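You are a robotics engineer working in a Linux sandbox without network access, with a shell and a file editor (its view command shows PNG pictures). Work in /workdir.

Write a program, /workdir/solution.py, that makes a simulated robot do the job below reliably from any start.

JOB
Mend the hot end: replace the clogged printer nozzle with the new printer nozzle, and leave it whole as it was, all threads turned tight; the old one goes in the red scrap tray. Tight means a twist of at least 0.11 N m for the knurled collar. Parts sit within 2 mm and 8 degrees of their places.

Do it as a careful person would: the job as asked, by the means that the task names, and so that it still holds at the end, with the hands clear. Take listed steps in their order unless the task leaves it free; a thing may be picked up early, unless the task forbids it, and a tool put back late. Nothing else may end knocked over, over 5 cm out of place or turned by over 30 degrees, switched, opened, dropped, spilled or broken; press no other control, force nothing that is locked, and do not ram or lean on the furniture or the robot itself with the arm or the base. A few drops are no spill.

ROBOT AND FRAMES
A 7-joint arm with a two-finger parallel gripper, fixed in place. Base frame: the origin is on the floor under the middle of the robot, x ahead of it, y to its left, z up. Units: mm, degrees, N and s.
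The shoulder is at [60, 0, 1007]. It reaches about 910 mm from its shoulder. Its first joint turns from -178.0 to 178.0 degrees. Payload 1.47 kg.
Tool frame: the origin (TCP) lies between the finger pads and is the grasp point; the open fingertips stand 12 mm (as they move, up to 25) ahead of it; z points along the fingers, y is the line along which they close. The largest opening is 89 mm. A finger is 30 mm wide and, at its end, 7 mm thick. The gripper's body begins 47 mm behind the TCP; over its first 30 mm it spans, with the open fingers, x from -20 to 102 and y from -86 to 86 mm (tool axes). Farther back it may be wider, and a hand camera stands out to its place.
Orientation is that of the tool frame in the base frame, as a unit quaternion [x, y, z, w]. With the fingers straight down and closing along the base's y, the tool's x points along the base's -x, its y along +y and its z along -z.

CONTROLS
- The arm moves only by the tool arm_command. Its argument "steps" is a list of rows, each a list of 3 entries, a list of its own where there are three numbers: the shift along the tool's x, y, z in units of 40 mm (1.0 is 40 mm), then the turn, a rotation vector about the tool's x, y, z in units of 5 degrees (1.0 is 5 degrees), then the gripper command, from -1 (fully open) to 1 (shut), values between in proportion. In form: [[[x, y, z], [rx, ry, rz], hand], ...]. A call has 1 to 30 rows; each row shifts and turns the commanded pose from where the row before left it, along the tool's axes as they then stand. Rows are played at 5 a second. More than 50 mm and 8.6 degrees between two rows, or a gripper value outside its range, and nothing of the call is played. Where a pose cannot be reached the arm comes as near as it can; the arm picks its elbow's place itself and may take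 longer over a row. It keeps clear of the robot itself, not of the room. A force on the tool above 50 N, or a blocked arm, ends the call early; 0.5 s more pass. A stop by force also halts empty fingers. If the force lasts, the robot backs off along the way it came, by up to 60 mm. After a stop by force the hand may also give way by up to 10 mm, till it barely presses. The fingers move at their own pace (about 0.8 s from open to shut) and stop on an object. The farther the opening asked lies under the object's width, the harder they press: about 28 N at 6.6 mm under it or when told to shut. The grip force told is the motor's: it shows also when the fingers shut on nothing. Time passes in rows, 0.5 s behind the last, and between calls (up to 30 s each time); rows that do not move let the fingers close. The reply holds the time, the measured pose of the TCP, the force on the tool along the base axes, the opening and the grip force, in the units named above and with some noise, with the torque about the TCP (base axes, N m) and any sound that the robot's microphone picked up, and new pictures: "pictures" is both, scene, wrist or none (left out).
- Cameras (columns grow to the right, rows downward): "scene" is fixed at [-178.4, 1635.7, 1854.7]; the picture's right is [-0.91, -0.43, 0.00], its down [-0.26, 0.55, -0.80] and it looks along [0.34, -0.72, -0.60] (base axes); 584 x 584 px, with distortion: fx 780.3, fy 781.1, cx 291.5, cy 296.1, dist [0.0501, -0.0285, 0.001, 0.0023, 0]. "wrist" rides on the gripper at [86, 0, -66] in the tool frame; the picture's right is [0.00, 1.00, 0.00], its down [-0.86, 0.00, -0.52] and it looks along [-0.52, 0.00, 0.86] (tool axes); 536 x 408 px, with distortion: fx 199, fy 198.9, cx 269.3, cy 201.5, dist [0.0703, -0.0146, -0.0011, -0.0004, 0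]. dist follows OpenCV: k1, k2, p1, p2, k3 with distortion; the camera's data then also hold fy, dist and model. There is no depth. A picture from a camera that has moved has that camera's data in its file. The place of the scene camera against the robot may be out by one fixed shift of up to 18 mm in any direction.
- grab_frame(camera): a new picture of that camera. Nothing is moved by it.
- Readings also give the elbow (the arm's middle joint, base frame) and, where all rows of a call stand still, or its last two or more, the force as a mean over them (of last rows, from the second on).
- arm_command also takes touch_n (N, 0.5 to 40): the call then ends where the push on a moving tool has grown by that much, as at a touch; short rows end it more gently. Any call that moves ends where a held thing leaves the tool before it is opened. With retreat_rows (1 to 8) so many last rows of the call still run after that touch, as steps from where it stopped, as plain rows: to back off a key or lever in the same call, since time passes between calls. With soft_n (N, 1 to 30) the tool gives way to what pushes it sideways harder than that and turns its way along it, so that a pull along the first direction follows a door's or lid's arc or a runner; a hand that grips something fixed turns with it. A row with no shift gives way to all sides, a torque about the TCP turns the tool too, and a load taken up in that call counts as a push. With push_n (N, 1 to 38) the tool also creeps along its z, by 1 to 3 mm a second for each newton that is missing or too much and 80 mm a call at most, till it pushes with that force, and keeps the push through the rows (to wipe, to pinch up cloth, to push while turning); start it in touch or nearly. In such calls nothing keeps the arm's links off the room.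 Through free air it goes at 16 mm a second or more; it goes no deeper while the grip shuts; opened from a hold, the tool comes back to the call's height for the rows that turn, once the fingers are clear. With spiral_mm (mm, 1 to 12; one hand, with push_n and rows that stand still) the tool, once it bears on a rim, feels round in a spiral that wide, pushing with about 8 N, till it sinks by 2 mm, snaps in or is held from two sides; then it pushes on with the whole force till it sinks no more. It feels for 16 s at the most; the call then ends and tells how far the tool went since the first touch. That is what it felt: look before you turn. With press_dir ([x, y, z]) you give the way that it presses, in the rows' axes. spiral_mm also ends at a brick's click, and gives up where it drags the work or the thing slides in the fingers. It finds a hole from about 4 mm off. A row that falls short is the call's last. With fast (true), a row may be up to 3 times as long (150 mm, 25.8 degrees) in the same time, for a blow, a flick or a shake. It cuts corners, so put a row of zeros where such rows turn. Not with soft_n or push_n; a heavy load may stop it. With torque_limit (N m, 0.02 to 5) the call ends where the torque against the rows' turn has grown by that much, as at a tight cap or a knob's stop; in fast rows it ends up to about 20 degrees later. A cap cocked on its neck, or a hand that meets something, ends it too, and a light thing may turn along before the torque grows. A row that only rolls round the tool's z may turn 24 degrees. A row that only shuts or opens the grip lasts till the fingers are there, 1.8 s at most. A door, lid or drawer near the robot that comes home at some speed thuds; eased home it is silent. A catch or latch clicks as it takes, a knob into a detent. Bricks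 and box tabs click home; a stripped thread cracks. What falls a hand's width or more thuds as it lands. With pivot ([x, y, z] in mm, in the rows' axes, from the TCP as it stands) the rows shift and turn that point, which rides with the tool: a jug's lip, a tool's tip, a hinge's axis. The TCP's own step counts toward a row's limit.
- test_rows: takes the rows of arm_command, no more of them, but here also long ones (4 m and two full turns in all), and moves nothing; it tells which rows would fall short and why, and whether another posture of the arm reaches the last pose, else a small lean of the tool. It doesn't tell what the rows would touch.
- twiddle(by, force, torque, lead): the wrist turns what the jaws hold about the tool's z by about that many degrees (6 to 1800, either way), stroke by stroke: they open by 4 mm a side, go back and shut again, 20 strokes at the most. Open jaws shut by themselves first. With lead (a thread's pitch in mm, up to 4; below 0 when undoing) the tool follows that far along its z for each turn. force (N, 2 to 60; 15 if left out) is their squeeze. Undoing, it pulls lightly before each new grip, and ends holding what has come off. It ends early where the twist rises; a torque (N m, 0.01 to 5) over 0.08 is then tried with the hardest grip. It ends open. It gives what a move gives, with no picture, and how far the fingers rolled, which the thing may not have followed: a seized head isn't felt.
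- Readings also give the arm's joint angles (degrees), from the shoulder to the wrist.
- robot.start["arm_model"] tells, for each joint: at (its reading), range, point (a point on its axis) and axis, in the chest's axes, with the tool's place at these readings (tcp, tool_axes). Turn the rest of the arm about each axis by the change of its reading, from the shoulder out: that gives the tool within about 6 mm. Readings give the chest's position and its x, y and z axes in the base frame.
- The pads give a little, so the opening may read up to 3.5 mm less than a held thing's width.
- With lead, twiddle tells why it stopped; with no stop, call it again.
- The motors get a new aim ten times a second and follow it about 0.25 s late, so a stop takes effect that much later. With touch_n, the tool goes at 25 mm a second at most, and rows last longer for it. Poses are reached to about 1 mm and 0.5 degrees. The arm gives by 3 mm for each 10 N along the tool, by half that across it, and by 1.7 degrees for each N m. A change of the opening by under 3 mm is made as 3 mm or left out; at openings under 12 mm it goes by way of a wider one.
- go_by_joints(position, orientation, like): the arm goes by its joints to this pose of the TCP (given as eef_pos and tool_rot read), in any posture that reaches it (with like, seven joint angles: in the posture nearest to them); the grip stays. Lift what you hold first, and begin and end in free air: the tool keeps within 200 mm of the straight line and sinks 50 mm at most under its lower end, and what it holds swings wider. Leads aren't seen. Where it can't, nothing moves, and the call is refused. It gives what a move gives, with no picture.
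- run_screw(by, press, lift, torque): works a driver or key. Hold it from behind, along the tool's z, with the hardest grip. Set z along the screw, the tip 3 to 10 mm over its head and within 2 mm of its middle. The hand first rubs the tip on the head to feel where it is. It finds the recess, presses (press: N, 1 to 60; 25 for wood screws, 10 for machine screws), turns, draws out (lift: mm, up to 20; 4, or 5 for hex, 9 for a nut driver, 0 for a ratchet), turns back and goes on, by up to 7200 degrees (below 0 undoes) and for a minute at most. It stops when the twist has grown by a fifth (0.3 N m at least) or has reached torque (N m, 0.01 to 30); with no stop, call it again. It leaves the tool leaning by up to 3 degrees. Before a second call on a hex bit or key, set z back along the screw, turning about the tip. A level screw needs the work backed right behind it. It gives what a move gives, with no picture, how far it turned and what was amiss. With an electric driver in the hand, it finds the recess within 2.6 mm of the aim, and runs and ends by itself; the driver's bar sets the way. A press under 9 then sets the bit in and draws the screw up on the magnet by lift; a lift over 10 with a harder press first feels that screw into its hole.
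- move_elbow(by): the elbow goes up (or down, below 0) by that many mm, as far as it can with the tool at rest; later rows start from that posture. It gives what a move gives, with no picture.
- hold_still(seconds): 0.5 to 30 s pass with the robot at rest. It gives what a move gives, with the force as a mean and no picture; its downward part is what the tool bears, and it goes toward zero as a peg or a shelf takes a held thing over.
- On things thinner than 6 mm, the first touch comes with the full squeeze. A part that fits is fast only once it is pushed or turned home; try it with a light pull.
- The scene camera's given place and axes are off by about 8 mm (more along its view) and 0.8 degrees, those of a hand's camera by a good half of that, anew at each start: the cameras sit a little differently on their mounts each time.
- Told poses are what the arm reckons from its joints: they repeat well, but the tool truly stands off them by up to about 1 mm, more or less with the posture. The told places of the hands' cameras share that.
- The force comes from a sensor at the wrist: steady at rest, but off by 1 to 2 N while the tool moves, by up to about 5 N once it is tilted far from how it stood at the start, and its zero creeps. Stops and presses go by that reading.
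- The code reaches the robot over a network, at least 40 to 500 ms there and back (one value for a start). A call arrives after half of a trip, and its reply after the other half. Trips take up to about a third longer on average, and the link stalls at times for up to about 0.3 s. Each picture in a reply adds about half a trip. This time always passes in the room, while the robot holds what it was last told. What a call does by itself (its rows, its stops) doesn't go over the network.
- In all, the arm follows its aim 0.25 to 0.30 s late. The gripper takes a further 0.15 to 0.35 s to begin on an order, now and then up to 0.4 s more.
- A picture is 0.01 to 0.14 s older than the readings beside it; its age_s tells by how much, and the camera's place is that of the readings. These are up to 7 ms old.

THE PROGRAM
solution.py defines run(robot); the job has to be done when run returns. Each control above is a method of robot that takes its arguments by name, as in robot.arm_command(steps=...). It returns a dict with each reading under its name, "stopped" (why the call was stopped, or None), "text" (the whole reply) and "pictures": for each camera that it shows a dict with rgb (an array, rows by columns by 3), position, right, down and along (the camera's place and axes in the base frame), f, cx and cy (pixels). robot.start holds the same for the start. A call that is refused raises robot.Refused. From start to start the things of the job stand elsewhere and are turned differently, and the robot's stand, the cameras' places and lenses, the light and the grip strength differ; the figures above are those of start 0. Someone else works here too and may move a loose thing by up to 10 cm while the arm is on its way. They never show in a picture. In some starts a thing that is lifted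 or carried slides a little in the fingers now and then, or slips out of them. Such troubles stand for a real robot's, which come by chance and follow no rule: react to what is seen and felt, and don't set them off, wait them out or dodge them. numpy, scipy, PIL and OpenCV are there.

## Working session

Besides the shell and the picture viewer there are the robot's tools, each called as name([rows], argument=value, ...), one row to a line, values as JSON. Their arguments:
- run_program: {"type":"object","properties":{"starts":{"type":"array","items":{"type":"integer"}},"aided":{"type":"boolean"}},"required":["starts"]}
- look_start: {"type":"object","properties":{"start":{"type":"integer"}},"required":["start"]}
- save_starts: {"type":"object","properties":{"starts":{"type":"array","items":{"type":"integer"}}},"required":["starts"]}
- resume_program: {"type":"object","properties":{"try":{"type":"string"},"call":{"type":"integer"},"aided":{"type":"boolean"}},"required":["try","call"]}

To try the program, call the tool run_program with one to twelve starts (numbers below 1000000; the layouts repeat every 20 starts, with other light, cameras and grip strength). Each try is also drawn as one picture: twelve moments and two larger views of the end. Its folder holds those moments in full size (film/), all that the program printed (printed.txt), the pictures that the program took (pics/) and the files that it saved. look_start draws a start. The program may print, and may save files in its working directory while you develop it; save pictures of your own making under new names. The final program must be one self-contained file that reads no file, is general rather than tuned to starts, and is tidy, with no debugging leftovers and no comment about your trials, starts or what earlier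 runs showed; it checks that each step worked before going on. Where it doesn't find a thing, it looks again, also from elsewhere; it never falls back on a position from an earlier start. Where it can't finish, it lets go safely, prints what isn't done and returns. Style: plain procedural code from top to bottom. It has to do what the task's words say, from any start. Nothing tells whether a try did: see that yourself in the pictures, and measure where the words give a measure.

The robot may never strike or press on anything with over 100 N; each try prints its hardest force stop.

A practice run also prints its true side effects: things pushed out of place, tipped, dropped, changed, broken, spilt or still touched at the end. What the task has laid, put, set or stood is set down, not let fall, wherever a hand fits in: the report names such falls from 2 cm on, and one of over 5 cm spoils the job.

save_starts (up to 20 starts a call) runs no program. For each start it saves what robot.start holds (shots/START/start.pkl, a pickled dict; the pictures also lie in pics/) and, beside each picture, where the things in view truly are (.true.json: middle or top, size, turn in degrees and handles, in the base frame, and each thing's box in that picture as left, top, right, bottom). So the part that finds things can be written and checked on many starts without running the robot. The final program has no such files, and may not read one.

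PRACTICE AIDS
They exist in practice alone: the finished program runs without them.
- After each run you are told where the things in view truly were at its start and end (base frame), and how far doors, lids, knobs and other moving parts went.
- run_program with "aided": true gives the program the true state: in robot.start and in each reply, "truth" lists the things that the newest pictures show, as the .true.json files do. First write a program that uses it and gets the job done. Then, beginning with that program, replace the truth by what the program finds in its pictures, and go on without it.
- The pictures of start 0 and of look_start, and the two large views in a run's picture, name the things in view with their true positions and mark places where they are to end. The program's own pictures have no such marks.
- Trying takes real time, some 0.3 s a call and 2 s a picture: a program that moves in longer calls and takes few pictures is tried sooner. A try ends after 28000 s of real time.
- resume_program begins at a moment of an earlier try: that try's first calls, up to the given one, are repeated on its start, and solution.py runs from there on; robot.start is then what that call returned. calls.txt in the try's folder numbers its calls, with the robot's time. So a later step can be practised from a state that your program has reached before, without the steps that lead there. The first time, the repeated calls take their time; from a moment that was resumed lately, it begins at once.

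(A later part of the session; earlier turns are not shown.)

```bash
cd /workdir; ls; ls src dev runs; wc -l src/*.py solution.py; cat dev/build.sh; cat dev/devtail.py; cat runs/011_start8/log.txt | cut -c1-400 | head -80
```

```text
dev
pics
runs
shots
solution.py
src
start0
dev:
aided.py
base.py
build.sh
cal.pkl
cal2.pkl
cal3.npy
data.py
devtail.py
dims.py
dims2.py
e1.py
e2.py
e3.py
e4.py
e5.py
e6.py
io_.py
layout.py
lib.py
m.png
m2.png
meas.py
meas2.py
meas3.py
mont.py
overview.py
sc0.png
sc12.png
sc18.png
sc6.png
summ.py
t1.py
t10.py
t2.py
t3.py
t4.py
t5.py
t6.py
t7.py
t8.py
t9.py
wr0.png
wr18.png
wr9.png

runs:
002_start1
003_start3
004_start3
005_start3
006_start3
007_start3
008_start3
009_start0
009_start4
010_start1
010_start12
010_start14
010_start2
010_start5
010_start7
010_start8
010_start9
011_start8

src:
p1_geometry.py
p2_things.py
p3_vision.py
p4_space.py
p5_motion.py
p6_finding.py
p7_handling.py
p8_job.py
    79 src/p1_geometry.py
    75 src/p2_things.py
   269 src/p3_vision.py
    96 src/p4_space.py
   141 src/p5_motion.py
   170 src/p6_finding.py
   162 src/p7_handling.py
   144 src/p8_job.py
  1156 solution.py
  2292 total
#!/bin/bash
# build.sh [extra files]: dev build;  build.sh final: plain
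cd /workdir
if [ "$1" = final ]; then cat src/p[1-9]*.py > solution.py; else cat src/p[1-9]*.py dev/devtail.py "$@" > solution.py; fi
python3 -m pyflakes solution.py 2>/dev/null || python3 -c "import ast;ast.parse(open('solution.py').read())"


# ---- development wrapper
import pickle as _pk, traceback as _tb, sys as _sys
_run = run; _snap = snap; _DATA = []; _LOG = open('log.txt', 'w'); _print = print
def print(*a):
    _print('%5.0f' % arm['reading']['time'] if 'reading' in arm else '', *a, file=_LOG); _LOG.flush()
def snap(camera='wrist'):
    v = _snap(camera); r = dict(arm['reading']); r.pop('text', None)
    r['pictures'] = {k: dict(p, rgb=cv2.imencode('.png', p['rgb'])[1]) for k, p in r['pictures'].items()}
    f = _sys._getframe(1)
    r.update(tag=f.f_code.co_name + '<' + f.f_back.f_code.co_name, world={k: p.copy() for k, p in world.items()}, mount=arm['mount'], held=arm['held'], heading=arm['heading'])
    _DATA.append(r); print('  pic', len(_DATA) - 1, r['tag'])
    return v
def run(robot):
    try: _run(robot)
    except Exception:
        print(_tb.format_exc()); _print(_tb.format_exc()[-600:])
    finally:
        _pk.dump(_DATA, open('data.pkl', 'wb'))
    1 TEST {'stopped': None, 'text': 'every row is in reach', 'every row is in reach': '', 'truth': [{'name': 'new printer nozzle', 'centre': [530.0, 652.0, 756.0], 'size': [16.0, 16.0, 53.0], 'yaw': 96.0, 'tilt': 0, 'foot_top_z': [730.0, 783.0]}, {'name': 'blue silicone sock', 'centre': [460.0, 400.0, 791.0], 'size': [36.0, 36.0, 29.0], 'yaw': -90.0, 'tilt': 0, 'foot_top_z': [776.0, 805.0]}, {'na
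   11   pic 0 find_hot_end<run
   11 TEST {'stopped': None, 'text': 'every row is in reach', 'every row is in reach': '', 'truth': [{'name': 'new printer nozzle', 'centre': [530.0, 652.0, 756.0], 'size': [16.0, 16.0, 53.0], 'yaw': 96.0, 'tilt': 0, 'foot_top_z': [730.0, 783.0]}, {'name': 'blue silicone sock', 'centre': [460.0, 400.0, 791.0], 'size': [36.0, 36.0, 29.0], 'yaw': -90.0, 'tilt': 0, 'foot_top_z': [776.0, 805.0]}, {'na
   17   pic 1 find_hot_end<run
   17 TEST {'stopped': None, 'text': 'every row is in reach', 'every row is in reach': '', 'truth': [{'name': 'new printer nozzle', 'centre': [530.0, 652.0, 756.0], 'size': [16.0, 16.0, 53.0], 'yaw': 96.0, 'tilt': 0, 'foot_top_z': [730.0, 783.0]}, {'name': 'blue silicone sock', 'centre': [460.0, 400.0, 791.0], 'size': [36.0, 36.0, 29.0], 'yaw': -90.0, 'tilt': 0, 'foot_top_z': [776.0, 805.0]}, {'na
   22   pic 2 find_hot_end<run
   22 TEST {'stopped': None, 'text': 'every row is in reach', 'every row is in reach': '', 'truth': [{'name': 'new printer nozzle', 'centre': [530.0, 652.0, 756.0], 'size': [16.0, 16.0, 53.0], 'yaw': 96.0, 'tilt': 0, 'foot_top_z': [730.0, 783.0]}, {'name': 'blue silicone sock', 'centre': [460.0, 400.0, 791.0], 'size': [36.0, 36.0, 29.0], 'yaw': -90.0, 'tilt': 0, 'foot_top_z': [776.0, 805.0]}, {'na
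   28   pic 3 find_hot_end<run
   28 TEST {'stopped': None, 'text': 'every row is in reach', 'every row is in reach': '', 'truth': [{'name': 'new printer nozzle', 'centre': [530.0, 652.0, 756.0], 'size': [16.0, 16.0, 53.0], 'yaw': 96.0, 'tilt': 0, 'foot_top_z': [730.0, 783.0]}, {'name': 'blue silicone sock', 'centre': [460.0, 400.0, 791.0], 'size': [36.0, 36.0, 29.0], 'yaw': -90.0, 'tilt': 0, 'foot_top_z': [776.0, 805.0]}, {'na
   34   pic 4 find_hot_end<run
   34 TEST {'stopped': None, 'text': 'every row is in reach', 'every row is in reach': '', 'truth': [{'name': 'new printer nozzle', 'centre': [530.0, 652.0, 756.0], 'size': [16.0, 16.0, 53.0], 'yaw': 96.0, 'tilt': 0, 'foot_top_z': [730.0, 783.0]}, {'name': 'blue silicone sock', 'centre': [460.0, 400.0, 791.0], 'size': [36.0, 36.0, 29.0], 'yaw': -90.0, 'tilt': 0, 'foot_top_z': [776.0, 805.0]}, {'na
   41   pic 5 find_hot_end<run
   41 H [459.7 400.6 759.7] -89.89117363980675
   41 TEST {'stopped': None, 'text': 'every row is in reach', 'every row is in reach': '', 'truth': [{'name': 'new printer nozzle', 'centre': [530.0, 652.0, 756.0], 'size': [16.0, 16.0, 53.0], 'yaw': 96.0, 'tilt': 0, 'foot_top_z': [730.0, 783.0]}, {'name': 'blue silicone sock', 'centre': [460.0, 400.0, 791.0], 'size': [36.0, 36.0, 29.0], 'yaw': -90.0, 'tilt': 0, 'foot_top_z': [776.0, 805.0]}, {'na
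   46   pic 6 look_at<lookouts
   46 TEST {'stopped': None, 'text': 'every row is in reach', 'every row is in reach': '', 'truth': [{'name': 'new printer nozzle', 'centre': [530.0, 652.0, 756.0], 'size': [16.0, 16.0, 53.0], 'yaw': 96.0, 'tilt': 0, 'foot_top_z': [730.0, 783.0]}, {'name': 'blue silicone sock', 'centre': [460.0, 400.0, 791.0], 'size': [36.0, 36.0, 29.0], 'yaw': -90.0, 'tilt': 0, 'foot_top_z': [776.0, 805.0]}, {'na
   51   pic 7 look_at<lookouts
   51 TEST {'stopped': None, 'text': 'every row is in reach', 'every row is in reach': '', 'truth': [{'name': 'new printer nozzle', 'centre': [530.0, 652.0, 756.0], 'size': [16.0, 16.0, 53.0], 'yaw': 96.0, 'tilt': 0, 'foot_top_z': [730.0, 783.0]}, {'name': 'blue silicone sock', 'centre': [460.0, 400.0, 791.0], 'size': [36.0, 36.0, 29.0], 'yaw': -90.0, 'tilt': 0, 'foot_top_z': [776.0, 805.0]}, {'na
   58   pic 8 look_at<lookouts
   59 TEST {'stopped': None, 'text': 'every row is in reach', 'every row is in reach': '', 'truth': [{'name': 'new printer nozzle', 'centre': [530.0, 652.0, 756.0], 'size': [16.0, 16.0, 53.0], 'yaw': 96.0, 'tilt': 0, 'foot_top_z': [730.0, 783.0]}, {'name': 'blue silicone sock', 'centre': [460.0, 400.0, 791.0], 'size': [36.0, 36.0, 29.0], 'yaw': -90.0, 'tilt': 0, 'foot_top_z': [776.0, 805.0]}, {'na
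   68   pic 9 look_at<inspect
   68 TEST {'stopped': None, 'text': 'every row is in reach', 'every row is in reach': '', 'truth': [{'name': 'new printer nozzle', 'centre': [530.0, 652.0, 756.0], 'size': [16.0, 16.0, 53.0], 'yaw': 96.0, 'tilt': 0, 'foot_top_z': [730.0, 783.0]}, {'name': 'blue silicone sock', 'centre': [460.0, 400.0, 791.0], 'size': [36.0, 36.0, 29.0], 'yaw': -90.0, 'tilt': 0, 'foot_top_z': [776.0, 805.0]}, {'na
   72   pic 10 look_at<inspect
   72 inspect new nozzle [0.08 0.49 0.47 0.3  0.27 0.25 0.3 ] [1, 5, 6, 99, 98, 101, 80]
   72 TEST {'stopped': None, 'text': 'every row is in reach', 'every row is in reach': '', 'truth': [{'name': 'new printer nozzle', 'centre': [530.0, 652.0, 756.0], 'size': [16.0, 16.0, 53.0], 'yaw': 96.0, 'tilt': 0, 'foot_top_z': [730.0, 783.0]}, {'name': 'blue silicone sock', 'centre': [460.0, 400.0, 791.0], 'size': [36.0, 36.0, 29.0], 'yaw': -90.0, 'tilt': 0, 'foot_top_z': [776.0, 805.0]}, {'na
   82   pic 11 look_at<lookouts
   82 TEST {'stopped': None, 'text': 'every row is in reach', 'every row is in reach': '', 'truth': [{'name': 'new printer nozzle', 'centre': [530.0, 652.0, 756.0], 'size': [16.0, 16.0, 53.0], 'yaw': 96.0, 'tilt': 0, 'foot_top_z': [730.0, 783.0]}, {'name': 'blue silicone sock', 'centre': [460.0, 400.0, 791.0], 'size': [36.0, 36.0, 29.0], 'yaw': -90.0, 'tilt': 0, 'foot_top_z': [776.0, 805.0]}, {'na
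   86   pic 12 look_at<lookouts
   86 TEST {'stopped': None, 'text': 'every row is in reach', 'every row is in reach': '', 'truth': [{'name': 'new printer nozzle', 'centre': [530.0, 652.0, 756.0], 'size': [16.0, 16.0, 53.0], 'yaw': 96.0, 'tilt': 0, 'foot_top_z': [730.0, 783.0]}, {'name': 'blue silicone sock', 'centre': [460.0, 400.0, 791.0], 'size': [36.0, 36.0, 29.0], 'yaw': -90.0, 'tilt': 0, 'foot_top_z': [776.0, 805.0]}, {'na
   93   pic 13 look_at<lookouts
   93 TEST {'stopped': None, 'text': 'every row is in reach', 'every row is in reach': '', 'truth': [{'name': 'new printer nozzle', 'centre': [530.0, 652.0, 756.0], 'size': [16.0, 16.0, 53.0], 'yaw': 96.0, 'tilt': 0, 'foot_top_z': [730.0, 783.0]}, {'name': 'blue silicone sock', 'centre': [460.0, 400.0, 791.0], 'size': [36.0, 36.0, 29.0], 'yaw': -90.0, 'tilt': 0, 'foot_top_z': [776.0, 805.0]}, {'na
   99   pic 14 look_at<lookouts
   99 TEST {'stopped': None, 'text': 'every row is in reach', 'every row is in reach': '', 'truth': [{'name': 'new printer nozzle', 'centre': [530.0, 652.0, 756.0], 'size': [16.0, 16.0, 53.0], 'yaw': 96.0, 'tilt': 0, 'foot_top_z': [730.0, 783.0]}, {'name': 'blue silicone sock', 'centre': [460.0, 400.0, 791.0], 'size': [36.0, 36.0, 29.0], 'yaw': -90.0, 'tilt': 0, 'foot_top_z': [776.0, 805.0]}, {'na
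  105   pic 15 look_at<lookouts
  105 TEST {'stopped': None, 'text': 'every row is in reach', 'every row is in reach': '', 'truth': [{'name': 'new printer nozzle', 'centre': [530.0, 652.0, 756.0], 'size': [16.0, 16.0, 53.0], 'yaw': 96.0, 'tilt': 0, 'foot_top_z': [730.0, 783.0]}, {'name': 'blue silicone sock', 'centre': [460.0, 400.0, 791.0], 'size': [36.0, 36.0, 29.0], 'yaw': -90.0, 'tilt': 0, 'foot_top_z': [776.0, 805.0]}, {'na
  112   pic 16 look_at<lookouts
  112 TEST {'stopped': None, 'text': 'every row is in reach', 'every row is in reach': '', 'truth': [{'name': 'new printer nozzle', 'centre': [530.0, 652.0, 756.0], 'size': [16.0, 16.0, 53.0], 'yaw': 96.0, 'tilt': 0, 'foot_top_z': [730.0, 783.0]}, {'name': 'blue silicone sock', 'centre': [460.0, 400.0, 791.0], 'size': [36.0, 36.0, 29.0], 'yaw': -90.0, 'tilt': 0, 'foot_top_z': [776.0, 805.0]}, {'na
  119   pic 17 look_at<inspect
  119 TEST {'stopped': None, 'text': 'every row is in reach', 'every row is in reach': '', 'truth': [{'name': 'new printer nozzle', 'centre': [530.0, 652.0, 756.0], 'size': [16.0, 16.0, 53.0], 'yaw': 96.0, 'tilt': 0, 'foot_top_z': [730.0, 783.0]}, {'name': 'blue silicone sock', 'centre': [460.0, 400.0, 791.0], 'size': [36.0, 36.0, 29.0], 'yaw': -90.0, 'tilt': 0, 'foot_top_z': [776.0, 805.0]}, {'na
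  123   pic 18 look_at<inspect
  123 inspect new nozzle [0.16 0.51 0.45 0.29 0.28 0.27 0.26] [79, 4, 6, 98, 81, 81, 100]
  123 TEST {'stopped': None, 'text': 'every row is in reach', 'every row is in reach': '', 'truth': [{'name': 'new printer nozzle', 'centre': [530.0, 652.0, 756.0], 'size': [16.0, 16.0, 53.0], 'yaw': 96.0, 'tilt': 0, 'foot_top_z': [730.0, 783.0]}, {'name': 'blue silicone sock', 'centre': [460.0, 400.0, 791.0], 'size': [36.0, 36.0, 29.0], 'yaw': -90.0, 'tilt': 0, 'foot_top_z': [776.0, 805.0]}, {'na
  130   pic 19 look_at<lookouts
  130 TEST {'stopped': None, 'text': 'every row is in reach', 'every row is in reach': '', 'truth': [{'name': 'new printer nozzle', 'centre': [530.0, 652.0, 756.0], 'size': [16.0, 16.0, 53.0], 'yaw': 96.0, 'tilt': 0, 'foot_top_z': [730.0, 783.0]}, {'name': 'blue silicone sock', 'centre': [460.0, 400.0, 791.0], 'size': [36.0, 36.0, 29.0], 'yaw': -90.0, 'tilt': 0, 'foot_top_z': [776.0, 805.0]}, {'na
  138   pic 20 look_at<lookouts
  138 Traceback (most recent call last):
  File "solution.py", line 1152, in run
    try: _run(robot)
         ~~~~^^^^^^^
  File "solution.py", line 1130, in run
    survey()
    ~~~~~~^^
  File "solution.py", line 818, in survey
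    locate('new nozzle')
    ~~~~~~^^^^^^^^^^^^^^
  File "solution.py", line 801, in locate
    raise RuntimeError(f'the {name} is not to be seen')
RuntimeError: the new nozzle is not to be seen
```

```bash
cd /workdir; cat src/p1_geometry.py src/p2_things.py src/p3_vision.py
```

```text
"""Replace the clogged nozzle of a printer hot end.

The duct, the sock and the collar come off, the clogged nozzle goes into the scrap tray, the new one
goes in, and the three parts go back on. Things are found by fitting their outlines to the pictures.
Poses are 4 x 4 matrices in the base frame (mm); a thing's origin is the middle of its foot.
"""
import cv2
import numpy as np
from scipy.spatial.transform import Rotation

# ---------------------------------------------------------------- geometry

UP = np.array([0.0, 0.0, 1.0])


def pose(rotation=np.eye(3), point=(0, 0, 0)):
    matrix = np.eye(4)
    matrix[:3, :3], matrix[:3, 3] = rotation, point
    return matrix


def shift(x=0.0, y=0.0, z=0.0):
    return pose(point=(x, y, z))


def turn(x=0.0, y=0.0, z=0.0):
    """Pose turned by a rotation vector given in degrees."""
    return pose(cv2.Rodrigues(np.radians([x, y, z]))[0])


def pointing_down(heading, lean=0.0):
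    """Tool axes with the camera's side opposite the heading; a positive lean lifts that side."""
    return turn(z=heading) @ turn(y=180 + lean)


def apply(matrix, points):
    """Points carried by a pose, or by each of a stack of poses."""
    return np.asarray(points, float) @ np.swapaxes(matrix[..., :3, :3], -1, -2) + (
        matrix[..., None, :3, 3] if matrix.ndim > 2 else matrix[:3, 3])


def inverse(matrix):
    return np.linalg.inv(matrix)


def length(vectors):
    return np.linalg.norm(vectors, axis=-1)


def unit(vectors):
    return vectors / np.maximum(length(vectors), 1e-9)[..., None]


def wrap(degrees):
    return (degrees + 180) % 360 - 180


def bearing(vector):
    return np.degrees(np.arctan2(vector[..., 1], vector[..., 0]))


def angle(a, b):
    return np.degrees(np.arccos(np.clip(np.sum(unit(a) * unit(b), -1), -1, 1)))


def tilt(matrix):
    return angle(matrix[..., :3, 2], UP)


def turned(*profile, x=0.0):
    """Corner points of a convex turned solid, from (height, radius) pairs."""
    a = np.linspace(0, 2 * np.pi, 36, endpoint=False)
    return np.vstack([np.c_[x + r * np.cos(a), r * np.sin(a), np.full(len(a), z)] for z, r in profile])


def block(xs, ys, zs):
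    return np.array([[x, y, z] for x in xs for y in ys for z in zs], float)


# ---------------------------------------------------------------- the things

# Colour contrasts (weights of red, green and blue) and the hue (degrees) and saturation that go with them.
COLOURS = {
    'orange': ((1, 0, -1), (8, 34), (0.22, 1)),
    'blue': ((-0.3, -0.7, 1), (205, 240), (0.33, 1)),
    'sky': ((-1, 0, 1), (186, 214), (0.16, 1)),
    'red': ((1, -1, 0), (-20, 11), (0.28, 1)),
    'brass': ((0.5, 0.5, -1), (31, 62), (0.42, 1)),
    'wood': ((1, 0, -1), (28, 56), (0.16, 0.55)),
    'dark': ((-0.4, -0.3, -0.3), None, None),
    'steel': ((0.33, 0.34, 0.33), None, None),
}

DUCT = [turned((27.8, 24), (34.6, 24)), block((-31, 31), (-7.4, 7.4), (27.8, 34.6)),
        turned((0, 7.5), (34.6, 7.5), x=-31), turned((0, 7.5), (34.6, 7.5), x=31)]
NOZZLE = [turned((30.2, 7.9), (32.2, 7.9)), turned((32.2, 5.4), (46.1, 5.4), (52.3, 1.2))]
STEM = [turned((0, 2.7), (30.2, 2.7))]
PLATE = [block((-54.8, 54.8), (-40, 40), (1.5, 7.1))]
CORE = [turned((8, 14), (58, 14)), turned((58, 9), (66, 9)),
        turned((8, 6), (60, 6), x=-31), turned((8, 6), (60, 6), x=31)]
TRAY_WALLS = [block((-50, 50), (-40, 40), (0, 4)), block((-50, -47), (-40, 40), (0, 22)), block((47, 50), (-40, 40), (0, 22)),
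              block((-50, 50), (-40, -37), (0, 22)), block((-50, 50), (37, 40), (0, 22))]
SEAT = {'duct': 50.0, 'sock': 46.0, 'collar': 59.0, 'old nozzle': 36.0, 'new nozzle': 36.0}

# Each thing is a list of (colour, convex solids); earlier entries hide later ones.
SHAPES = {
    'hot end': [('orange', [solid + (0, 0, SEAT['duct']) for solid in DUCT]),
                (None, CORE + [turned((46, 18), (75, 18))]), ('sky', PLATE)],
    'mount': [(None, CORE), ('sky', PLATE)],
    'duct': [('orange', DUCT)],
    'sock': [('blue', [turned((0, 17.9), (28.3, 17.9))])],
    'collar': [('steel', [turned((0, 13.7), (12.8, 13.7))])],
    'old nozzle': [('dark', NOZZLE), ('steel', STEM)],
    'new nozzle': [('brass', NOZZLE), ('steel', STEM)],
    'tray': [('red', [block((-49.2, 49.2), (-39.5, 39.5), (0, 22))])],
    'stand': [('wood', [block((-55, 55), (-32, 32), (0, 6)), block((-45, 45), (-16, 16), (6, 36))])],
    'open fingers': [(None, [block((-17, 17), (side * 43.4, side * 58.4), (-35, -11)) for side in (-1, 1)]),
                     ('dark', [block((-13.7, 15.5), (side * 44.4, side * 51.9), (-15, 10.3)) for side in (-1, 1)])],
}
# Circles on the end faces, which tell top from bottom: height, radius and the way the face looks.
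RINGS = {'collar': [(12.8, 6.4, 1), (12.8, 13.6, 1), (0, 9.0, -1), (0, 13.6, -1)],
         'sock': [(28.3, 6.9, 1), (0, 14.5, -1)]}
# Tilts (degrees) at which a thing rests on a flat surface.
RESTS = {'duct': (0, 59, 180), 'sock': (0, 90, 180), 'collar': (0, 90, 180),
         'old nozzle': (0, 80, 100), 'new nozzle': (0, 80, 100)}

USUAL_BENCH_HEIGHT = 730.0      # only a first guess; the height is measured

world = {}      # the latest known pose of each thing
arm = {}        # the robot, its latest reading, and the correction of the hand camera's mount


def corners(name):
    return np.vstack([solid for _, solids in SHAPES[name] for solid in solids])


def middle(name):
    return np.array([0, 0, corners(name)[:, 2].max() / 2])


def fingertip(gap):
    """How far the fingertips stand ahead of the TCP at an opening."""
    return np.sqrt(55 ** 2 - (gap / 2 - 9) ** 2) - 30


def hand_boxes(gap):
    """Fingers, links and body as (low corner, high corner) in the tool frame."""
    y, z = gap / 2, fingertip(gap)
    side = [((-15, y, z - 22), (15, y + 7, z)), ((-15, y, z - 45), (15, y + 14, z - 22)),
            ((-19, min(y, 16), -70), (19, y + 36, z - 45))]
    other = [((lo[0], -hi[1], lo[2]), (hi[0], -lo[1], hi[2])) for lo, hi in side]
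    return np.array(side + other + [((-38, -60, -150), (38, 60, -60))], float)


# ---------------------------------------------------------------- pictures

def tool_pose(reading):
    return pose(Rotation.from_quat(reading['tool_rot']).as_matrix(), reading['eef_pos'])


def make_view(reading, camera):
    """A white-balanced picture with its camera and the state of the hand."""
    picture = reading['pictures'][camera]
    rgb = picture['rgb'].astype(np.float32)
    sample = rgb[::4, ::4].reshape(-1, 3)
    level = sample.mean(1)
    sample = sample[(level > 50) & (level < 220) & (np.ptp(sample, axis=1) < 0.35 * level)]
    if len(sample) > 100:
        rgb /= np.median(sample / sample.mean(1, keepdims=True), axis=0)
    axes = np.array([picture['right'], picture['down'], picture['along']], float).T
    return {'rgb': rgb, 'on hand': camera == 'wrist', 'tool': tool_pose(reading), 'gap': reading['finger_gap'],
            'told': pose(Rotation.from_matrix(axes).as_matrix(), picture['position']),
            'focal': np.array([picture['f'], picture.get('fy', picture['f'])]),
            'centre': np.array([picture['cx'], picture['cy']]),
            'dist': np.array(picture.get('dist', np.zeros(5)), float), 'slopes': {}}


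def camera_pose(view):
    return view['tool'] @ arm['mount'] if view['on hand'] else view['told']


def project(view, points):
    """Pixels of points; those far outside the field of view are pulled in to just outside it."""
    camera = camera_pose(view)
    local = (points - camera[:3, 3]) @ camera[:3, :3]
    flat = local[..., :2] / np.maximum(local[..., 2:], 1.0)
    flat = flat / np.maximum(length(flat) / 1.9, 1)[..., None]
    x, y = flat[..., 0], flat[..., 1]
    k1, k2, p1, p2, k3 = view['dist']
    r2 = x * x + y * y
    radial = 1 + r2 * (k1 + r2 * (k2 + r2 * k3))
    bent = np.stack([x * radial + 2 * p1 * x * y + p2 * (r2 + 2 * x * x),
                     y * radial + p1 * (r2 + 2 * y * y) + 2 * p2 * x * y], -1)
    return bent * view['focal'] + view['centre']


def point_at_height(view, pixel, height):
    """Where a pixel's ray meets a level plane, or None."""
    bent = ((pixel - view['centre']) / view['focal']).reshape(1, 1, 2)
    camera = camera_pose(view)
    ray = camera[:3, :3] @ np.r_[cv2.undistortPoints(bent, np.eye(3), view['dist']).ravel(), 1]
    return camera[:3, 3] + ray * (height - camera[2, 3]) / ray[2] if ray[2] < -0.2 else None


def in_sight(view, points, margin=1.5):
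    """Which points lie in the picture and are not behind the hand."""
    pixels = project(view, points)
    seen = np.all((pixels > 3) & (pixels < np.array(view['rgb'].shape[1::-1]) - 4), axis=1)
    if view['on hand']:
        to_tool = inverse(view['tool'])
        eye = apply(to_tool, camera_pose(view)[:3, 3])
        rays = (apply(to_tool, points) - eye)[:, None] + 1e-9
        boxes = hand_boxes(view['gap'])
        a, b = (boxes[:, 0] - margin - eye) / rays, (boxes[:, 1] + margin - eye) / rays
        enter, leave = np.minimum(a, b).max(-1), np.maximum(a, b).min(-1)
        seen &= ~np.any((enter < leave) & (enter < 1) & (leave > 0), axis=1)
    return seen


def slopes(view, colour):
    """Gradient of a colour contrast over the picture."""
    if colour not in view['slopes']:
        contrast = cv2.GaussianBlur(view['rgb'] @ np.float32(COLOURS[colour][0]), (0, 0), 0.7)
        view['slopes'][colour] = np.dstack([cv2.Scharr(contrast, -1, 1, 0), cv2.Scharr(contrast, -1, 0, 1)]) / 32
    return view['slopes'][colour]


def likeness(rgb, colour, size):
    """Where a top view looks like a thing of a colour and a size (pixels).

    Colourless parts are told by edges that run in all directions on the plain bench.
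    """
    hue, saturation, value = cv2.split(cv2.cvtColor(rgb, cv2.COLOR_RGB2HSV))
    _, hues, saturations = COLOURS[colour]
    if hues:
        mask = (((hue - hues[0]) % 360 < hues[1] - hues[0]) & (saturation >= saturations[0])
                & (saturation <= saturations[1]) & (saturation * value > 22))
        near, around = (cv2.GaussianBlur(np.float32(mask), (0, 0), sigma) for sigma in (size / 3, size))
        return near - around
    plain = cv2.erode(np.uint8(saturation * value < 45), np.ones((5, 5)))
    dx, dy = (cv2.Scharr(np.log(value + 25), -1, *order) * plain / 32 for order in ((1, 0), (0, 1)))
    xx, xy, yy = (cv2.GaussianBlur(product, (0, 0), size / 3) for product in (dx * dx, dx * dy, dy * dy))
    return 3 * np.sqrt(np.maximum((xx + yy) / 2 - np.hypot((xx - yy) / 2, xy), 0))


# ---------------------------------------------------------------- outlines

def border(view, solid, place):
    """Points about 1.5 pixels apart on a convex solid's silhouette, with their outward normals."""
    pixels = project(view, apply(place, solid))
    hull = cv2.convexHull(np.float32(pixels), returnPoints=False)[:, 0]
    ahead = np.roll(hull, -1)
    sides = np.maximum(length(pixels[ahead] - pixels[hull]), 1e-6)
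    ends = np.cumsum(sides)
    along = np.linspace(0, ends[-1], int(np.clip(ends[-1] / 1.5, 4, 200)), endpoint=False)
    side = np.searchsorted(ends, along, 'right')
    step = solid[ahead[side]] - solid[hull[side]]
    points = solid[ahead[side]] - step * ((ends[side] - along) / sides[side])[:, None]
    tangent = unit(project(view, apply(place, points + 0.01 * step)) - project(view, apply(place, points)))
    return points, tangent[:, ::-1] * (1, -1)


def outline(view, name, place):
    """The visible outline of a thing as a list of (colour, points in the thing's frame, normals)."""
    covered = np.zeros(view['rgb'].shape[:2], np.uint8)
    limit = np.array(covered.shape[::-1]) - 1
    curves = []
    for colour, solids in SHAPES[name]:
        borders = [border(view, solid, place) for solid in solids]
        traces = [project(view, apply(place, points)) for points, _ in borders]
        for trace in traces:
            cv2.fillPoly(covered, [np.int32(trace * 8)], 1, shift=3)
        points, normals = (np.vstack(column) for column in zip(*borders))
        outside = np.clip(np.int32(np.rint(np.vstack(traces) + 1.7 * normals)), 0, limit)
        free = covered[outside[:, 1], outside[:, 0]] == 0
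        if colour:
            curves.append((colour, points[free], normals[free]))
    eye = apply(inverse(place), camera_pose(view)[:3, 3])
    for height, radius, facing in RINGS.get(name, ()):
        if unit(eye - (0, 0, height))[2] * facing > 0.25:
            curves.append(('steel', *border(view, turned((height, radius)), place)))
    if name == 'open fingers':
        return curves
    seen = [in_sight(view, apply(place, points)) for _, points, _ in curves]
    return [(colour, points[ok], normals[ok]) for (colour, points, normals), ok in zip(curves, seen) if ok.any()]


def edge_strength(view, colour, pixels, normals):
    """How strongly the contrast falls along the normals, counting only edges that run the right way."""
    slope = cv2.remap(slopes(view, colour), np.float32(pixels), None, cv2.INTER_CUBIC)
    fall = -np.sum(slope * normals[:, None], -1)
    fall = np.abs(fall) if colour == 'steel' else np.maximum(fall, 0)
    return fall * (fall / np.maximum(length(slope), 1e-3)) ** 4


def find_edges(view, name, place, reach):
    """Outline points, their normals, the pixels of the edges near them, and the edges' weights."""
    found = [(np.zeros((0, 3)), np.zeros((0, 2)), np.zeros((0, 2)), np.zeros(0))]
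    offsets = np.arange(-reach, reach + 0.1, 0.25)
    for colour, points, normals in outline(view, name, place):
        pixels = project(view, apply(place, points))
        strength = edge_strength(view, colour, pixels[:, None] + offsets[:, None] * normals[:, None], normals)
        peaks = np.zeros_like(strength)
        peaks[:, 1:-1] = strength[:, 1:-1] * (strength[:, 1:-1] >= np.maximum(strength[:, 2:], strength[:, :-2]))
        best = np.argmax(peaks / (1 + (offsets / reach) ** 2), axis=1)
        weights = np.clip((peaks[np.arange(len(best)), best] - 2) / 4, 0, 1)
        found.append((points, normals, pixels + offsets[best, None] * normals, weights))
    return [np.concatenate(column) for column in zip(*found)]


def support(view, name, place):
    """The share of a thing's visible outline that the picture bears out."""
    points, normals, edges, weights = find_edges(view, name, place, 2.0)
    miss = np.sum((project(view, apply(place, points)) - edges) * normals, -1)
    return np.sum(weights * np.exp(-(miss / 1.2) ** 4)) / max(len(points), 25)


def fit(name, guess, views, play, reaches=(6, 3, 2, 2), axes=np.eye(4), calibrate=False):
    """Move a pose onto the edges in the views.

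    play holds the expected shifts (mm) and turns (degrees) along the given axes. With calibrate, the
    hand camera's mount is fitted as well.
    """
    pivot = pose(axes[:3, :3], apply(guess, middle(name)))
    relative, mount = inverse(pivot) @ guess, arm['mount']
    scale = np.r_[play, (6, 6, 10, 1, 1, 1) if calibrate else ()]
    free = np.flatnonzero(scale)

    def placed(x):
        change = x * scale
        if calibrate:
            arm['mount'] = mount @ shift(*change[6:9]) @ turn(*change[9:])
        return pivot @ shift(*change[:3]) @ turn(*change[3:6]) @ relative

    def misses(x):
        place = placed(x)
        return np.concatenate([np.sum((project(view, apply(place, points)) - edges) * normals, -1)
                               for view, (points, normals, edges, _) in zip(views, found)])

    x = np.zeros(len(scale))
    for reach in reaches:
        found = [find_edges(view, name, placed(x), reach) for view in views]
        strengths = np.concatenate([edges[3] for edges in found])
        miss = misses(x)
        jacobian = np.array([(misses(x + 1e-3 * step) - miss) / 1e-3 for step in np.eye(len(x))[free]]).T
        change = np.zeros(len(free))
        for _ in range(6):
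            weights = strengths / (1 + ((miss + jacobian @ change) / (0.25 * reach)) ** 2)
            normal = jacobian.T * weights
            change = -np.linalg.solve(normal @ jacobian + np.eye(len(free)), normal @ miss + x[free])
        x[free] += change
    return placed(x)


def slide(view, name, place, reach):
    """Shift a pose on the level by up to reach pixels to where its outline matches best: (score, pose)."""
    step = max(1.0, reach / 14)
    span = np.arange(-reach, reach + 0.1, step)
    shifts = np.stack(np.meshgrid(span, span), -1).reshape(-1, 2)
    total, count = np.zeros(len(shifts)), 0
    for colour, points, normals in outline(view, name, place):
        pixels = project(view, apply(place, points[::2]))
        strength = edge_strength(view, colour, pixels[:, None] + shifts, normals[::2])
        total += np.sum(strength / (strength + 4), axis=0)
        count += len(pixels)
    centre = apply(place, middle(name))
    moved = point_at_height(view, project(view, centre) + shifts[np.argmax(total)], centre[2])
    if moved is None:
        return 0.0, place
    return total.max() / max(count, 8), shift(*(moved - centre)) @ place


def resting_poses(name):
    """The ways a thing can rest on the level z = 0, with its coloured part over the origin."""
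    poses = []
    for lean in RESTS.get(name, (0,)):
        round_way = lean in (0, 180) and name in SEAT and name != 'duct'
        for heading in (0,) if round_way else range(0, 180 if lean in (0, 180) else 360, 15):
            rest = turn(z=heading) @ turn(x=lean)
            centre = apply(rest, np.vstack(SHAPES[name][0][1])).mean(0)
            poses.append(shift(-centre[0], -centre[1], -apply(rest, corners(name))[:, 2].min()) @ rest)
    return poses


def likely_spots(view, colour, solids, area, count):
    """Points of an area (frame, x range, y range) at which a view may show some solids, the best first."""
    frame, xs, ys = area
    low, high = np.vstack(solids).min(0), np.vstack(solids).max(0)
    step = max(1.5, (xs[1] - xs[0]) / 500)
    size = max(high[1] - low[1], 20) / step
    x, y = np.meshgrid(np.arange(*xs, step), np.arange(*ys, step))
    points = apply(frame, np.dstack([x, y, np.full(x.shape, (low[2] + high[2]) / 2)]))
    top = cv2.remap(view['rgb'], np.float32(project(view, points)), None, cv2.INTER_LINEAR,
                    borderMode=cv2.BORDER_REPLICATE)
    score = likeness(top, colour, size)
    peaks = (score >= cv2.dilate(score, np.ones((int(size), int(size))))) & (score > 0.04)
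    spots = points[peaks][np.argsort(-score[peaks])]
    return spots[in_sight(view, spots, margin=4)][:count] if len(spots) else []


def agreement(views, name, place):
    """Mean support in the views that have the thing in sight."""
    probes = apply(place, corners(name)[::3])
    shares = np.array([in_sight(view, probes).mean() for view in views])
    return sum(share * support(view, name, place) for share, view in zip(shares, views)) / max(shares.sum(), 0.8)


def candidates(name, views, area, count=6):
    """Places in an area where the views show a thing at rest, as (agreement, pose), the best first."""
    found = []
    for view in views:
        layers = SHAPES[name][::2]
        for spot in [spot for layer in layers for spot in likely_spots(view, *layer, area, count)]:
            doubt = 16 if name in SEAT else 30
            reach = max(4.0, doubt * view['focal'][0] / length(spot - camera_pose(view)[:3, 3]))
            tries = [slide(view, name, shift(spot[0], spot[1], area[0][2, 3]) @ rest, reach)
                     for rest in resting_poses(name)]
            for _, place in sorted(tries, key=lambda entry: -entry[0])[:4]:
                place = fit(name, place, views, (10, 10, 0.5, 0, 0, 20), (4, 2, 2))
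                found.append((agreement(views, name, place), place))
    return sorted(found, key=lambda entry: -entry[0])
```

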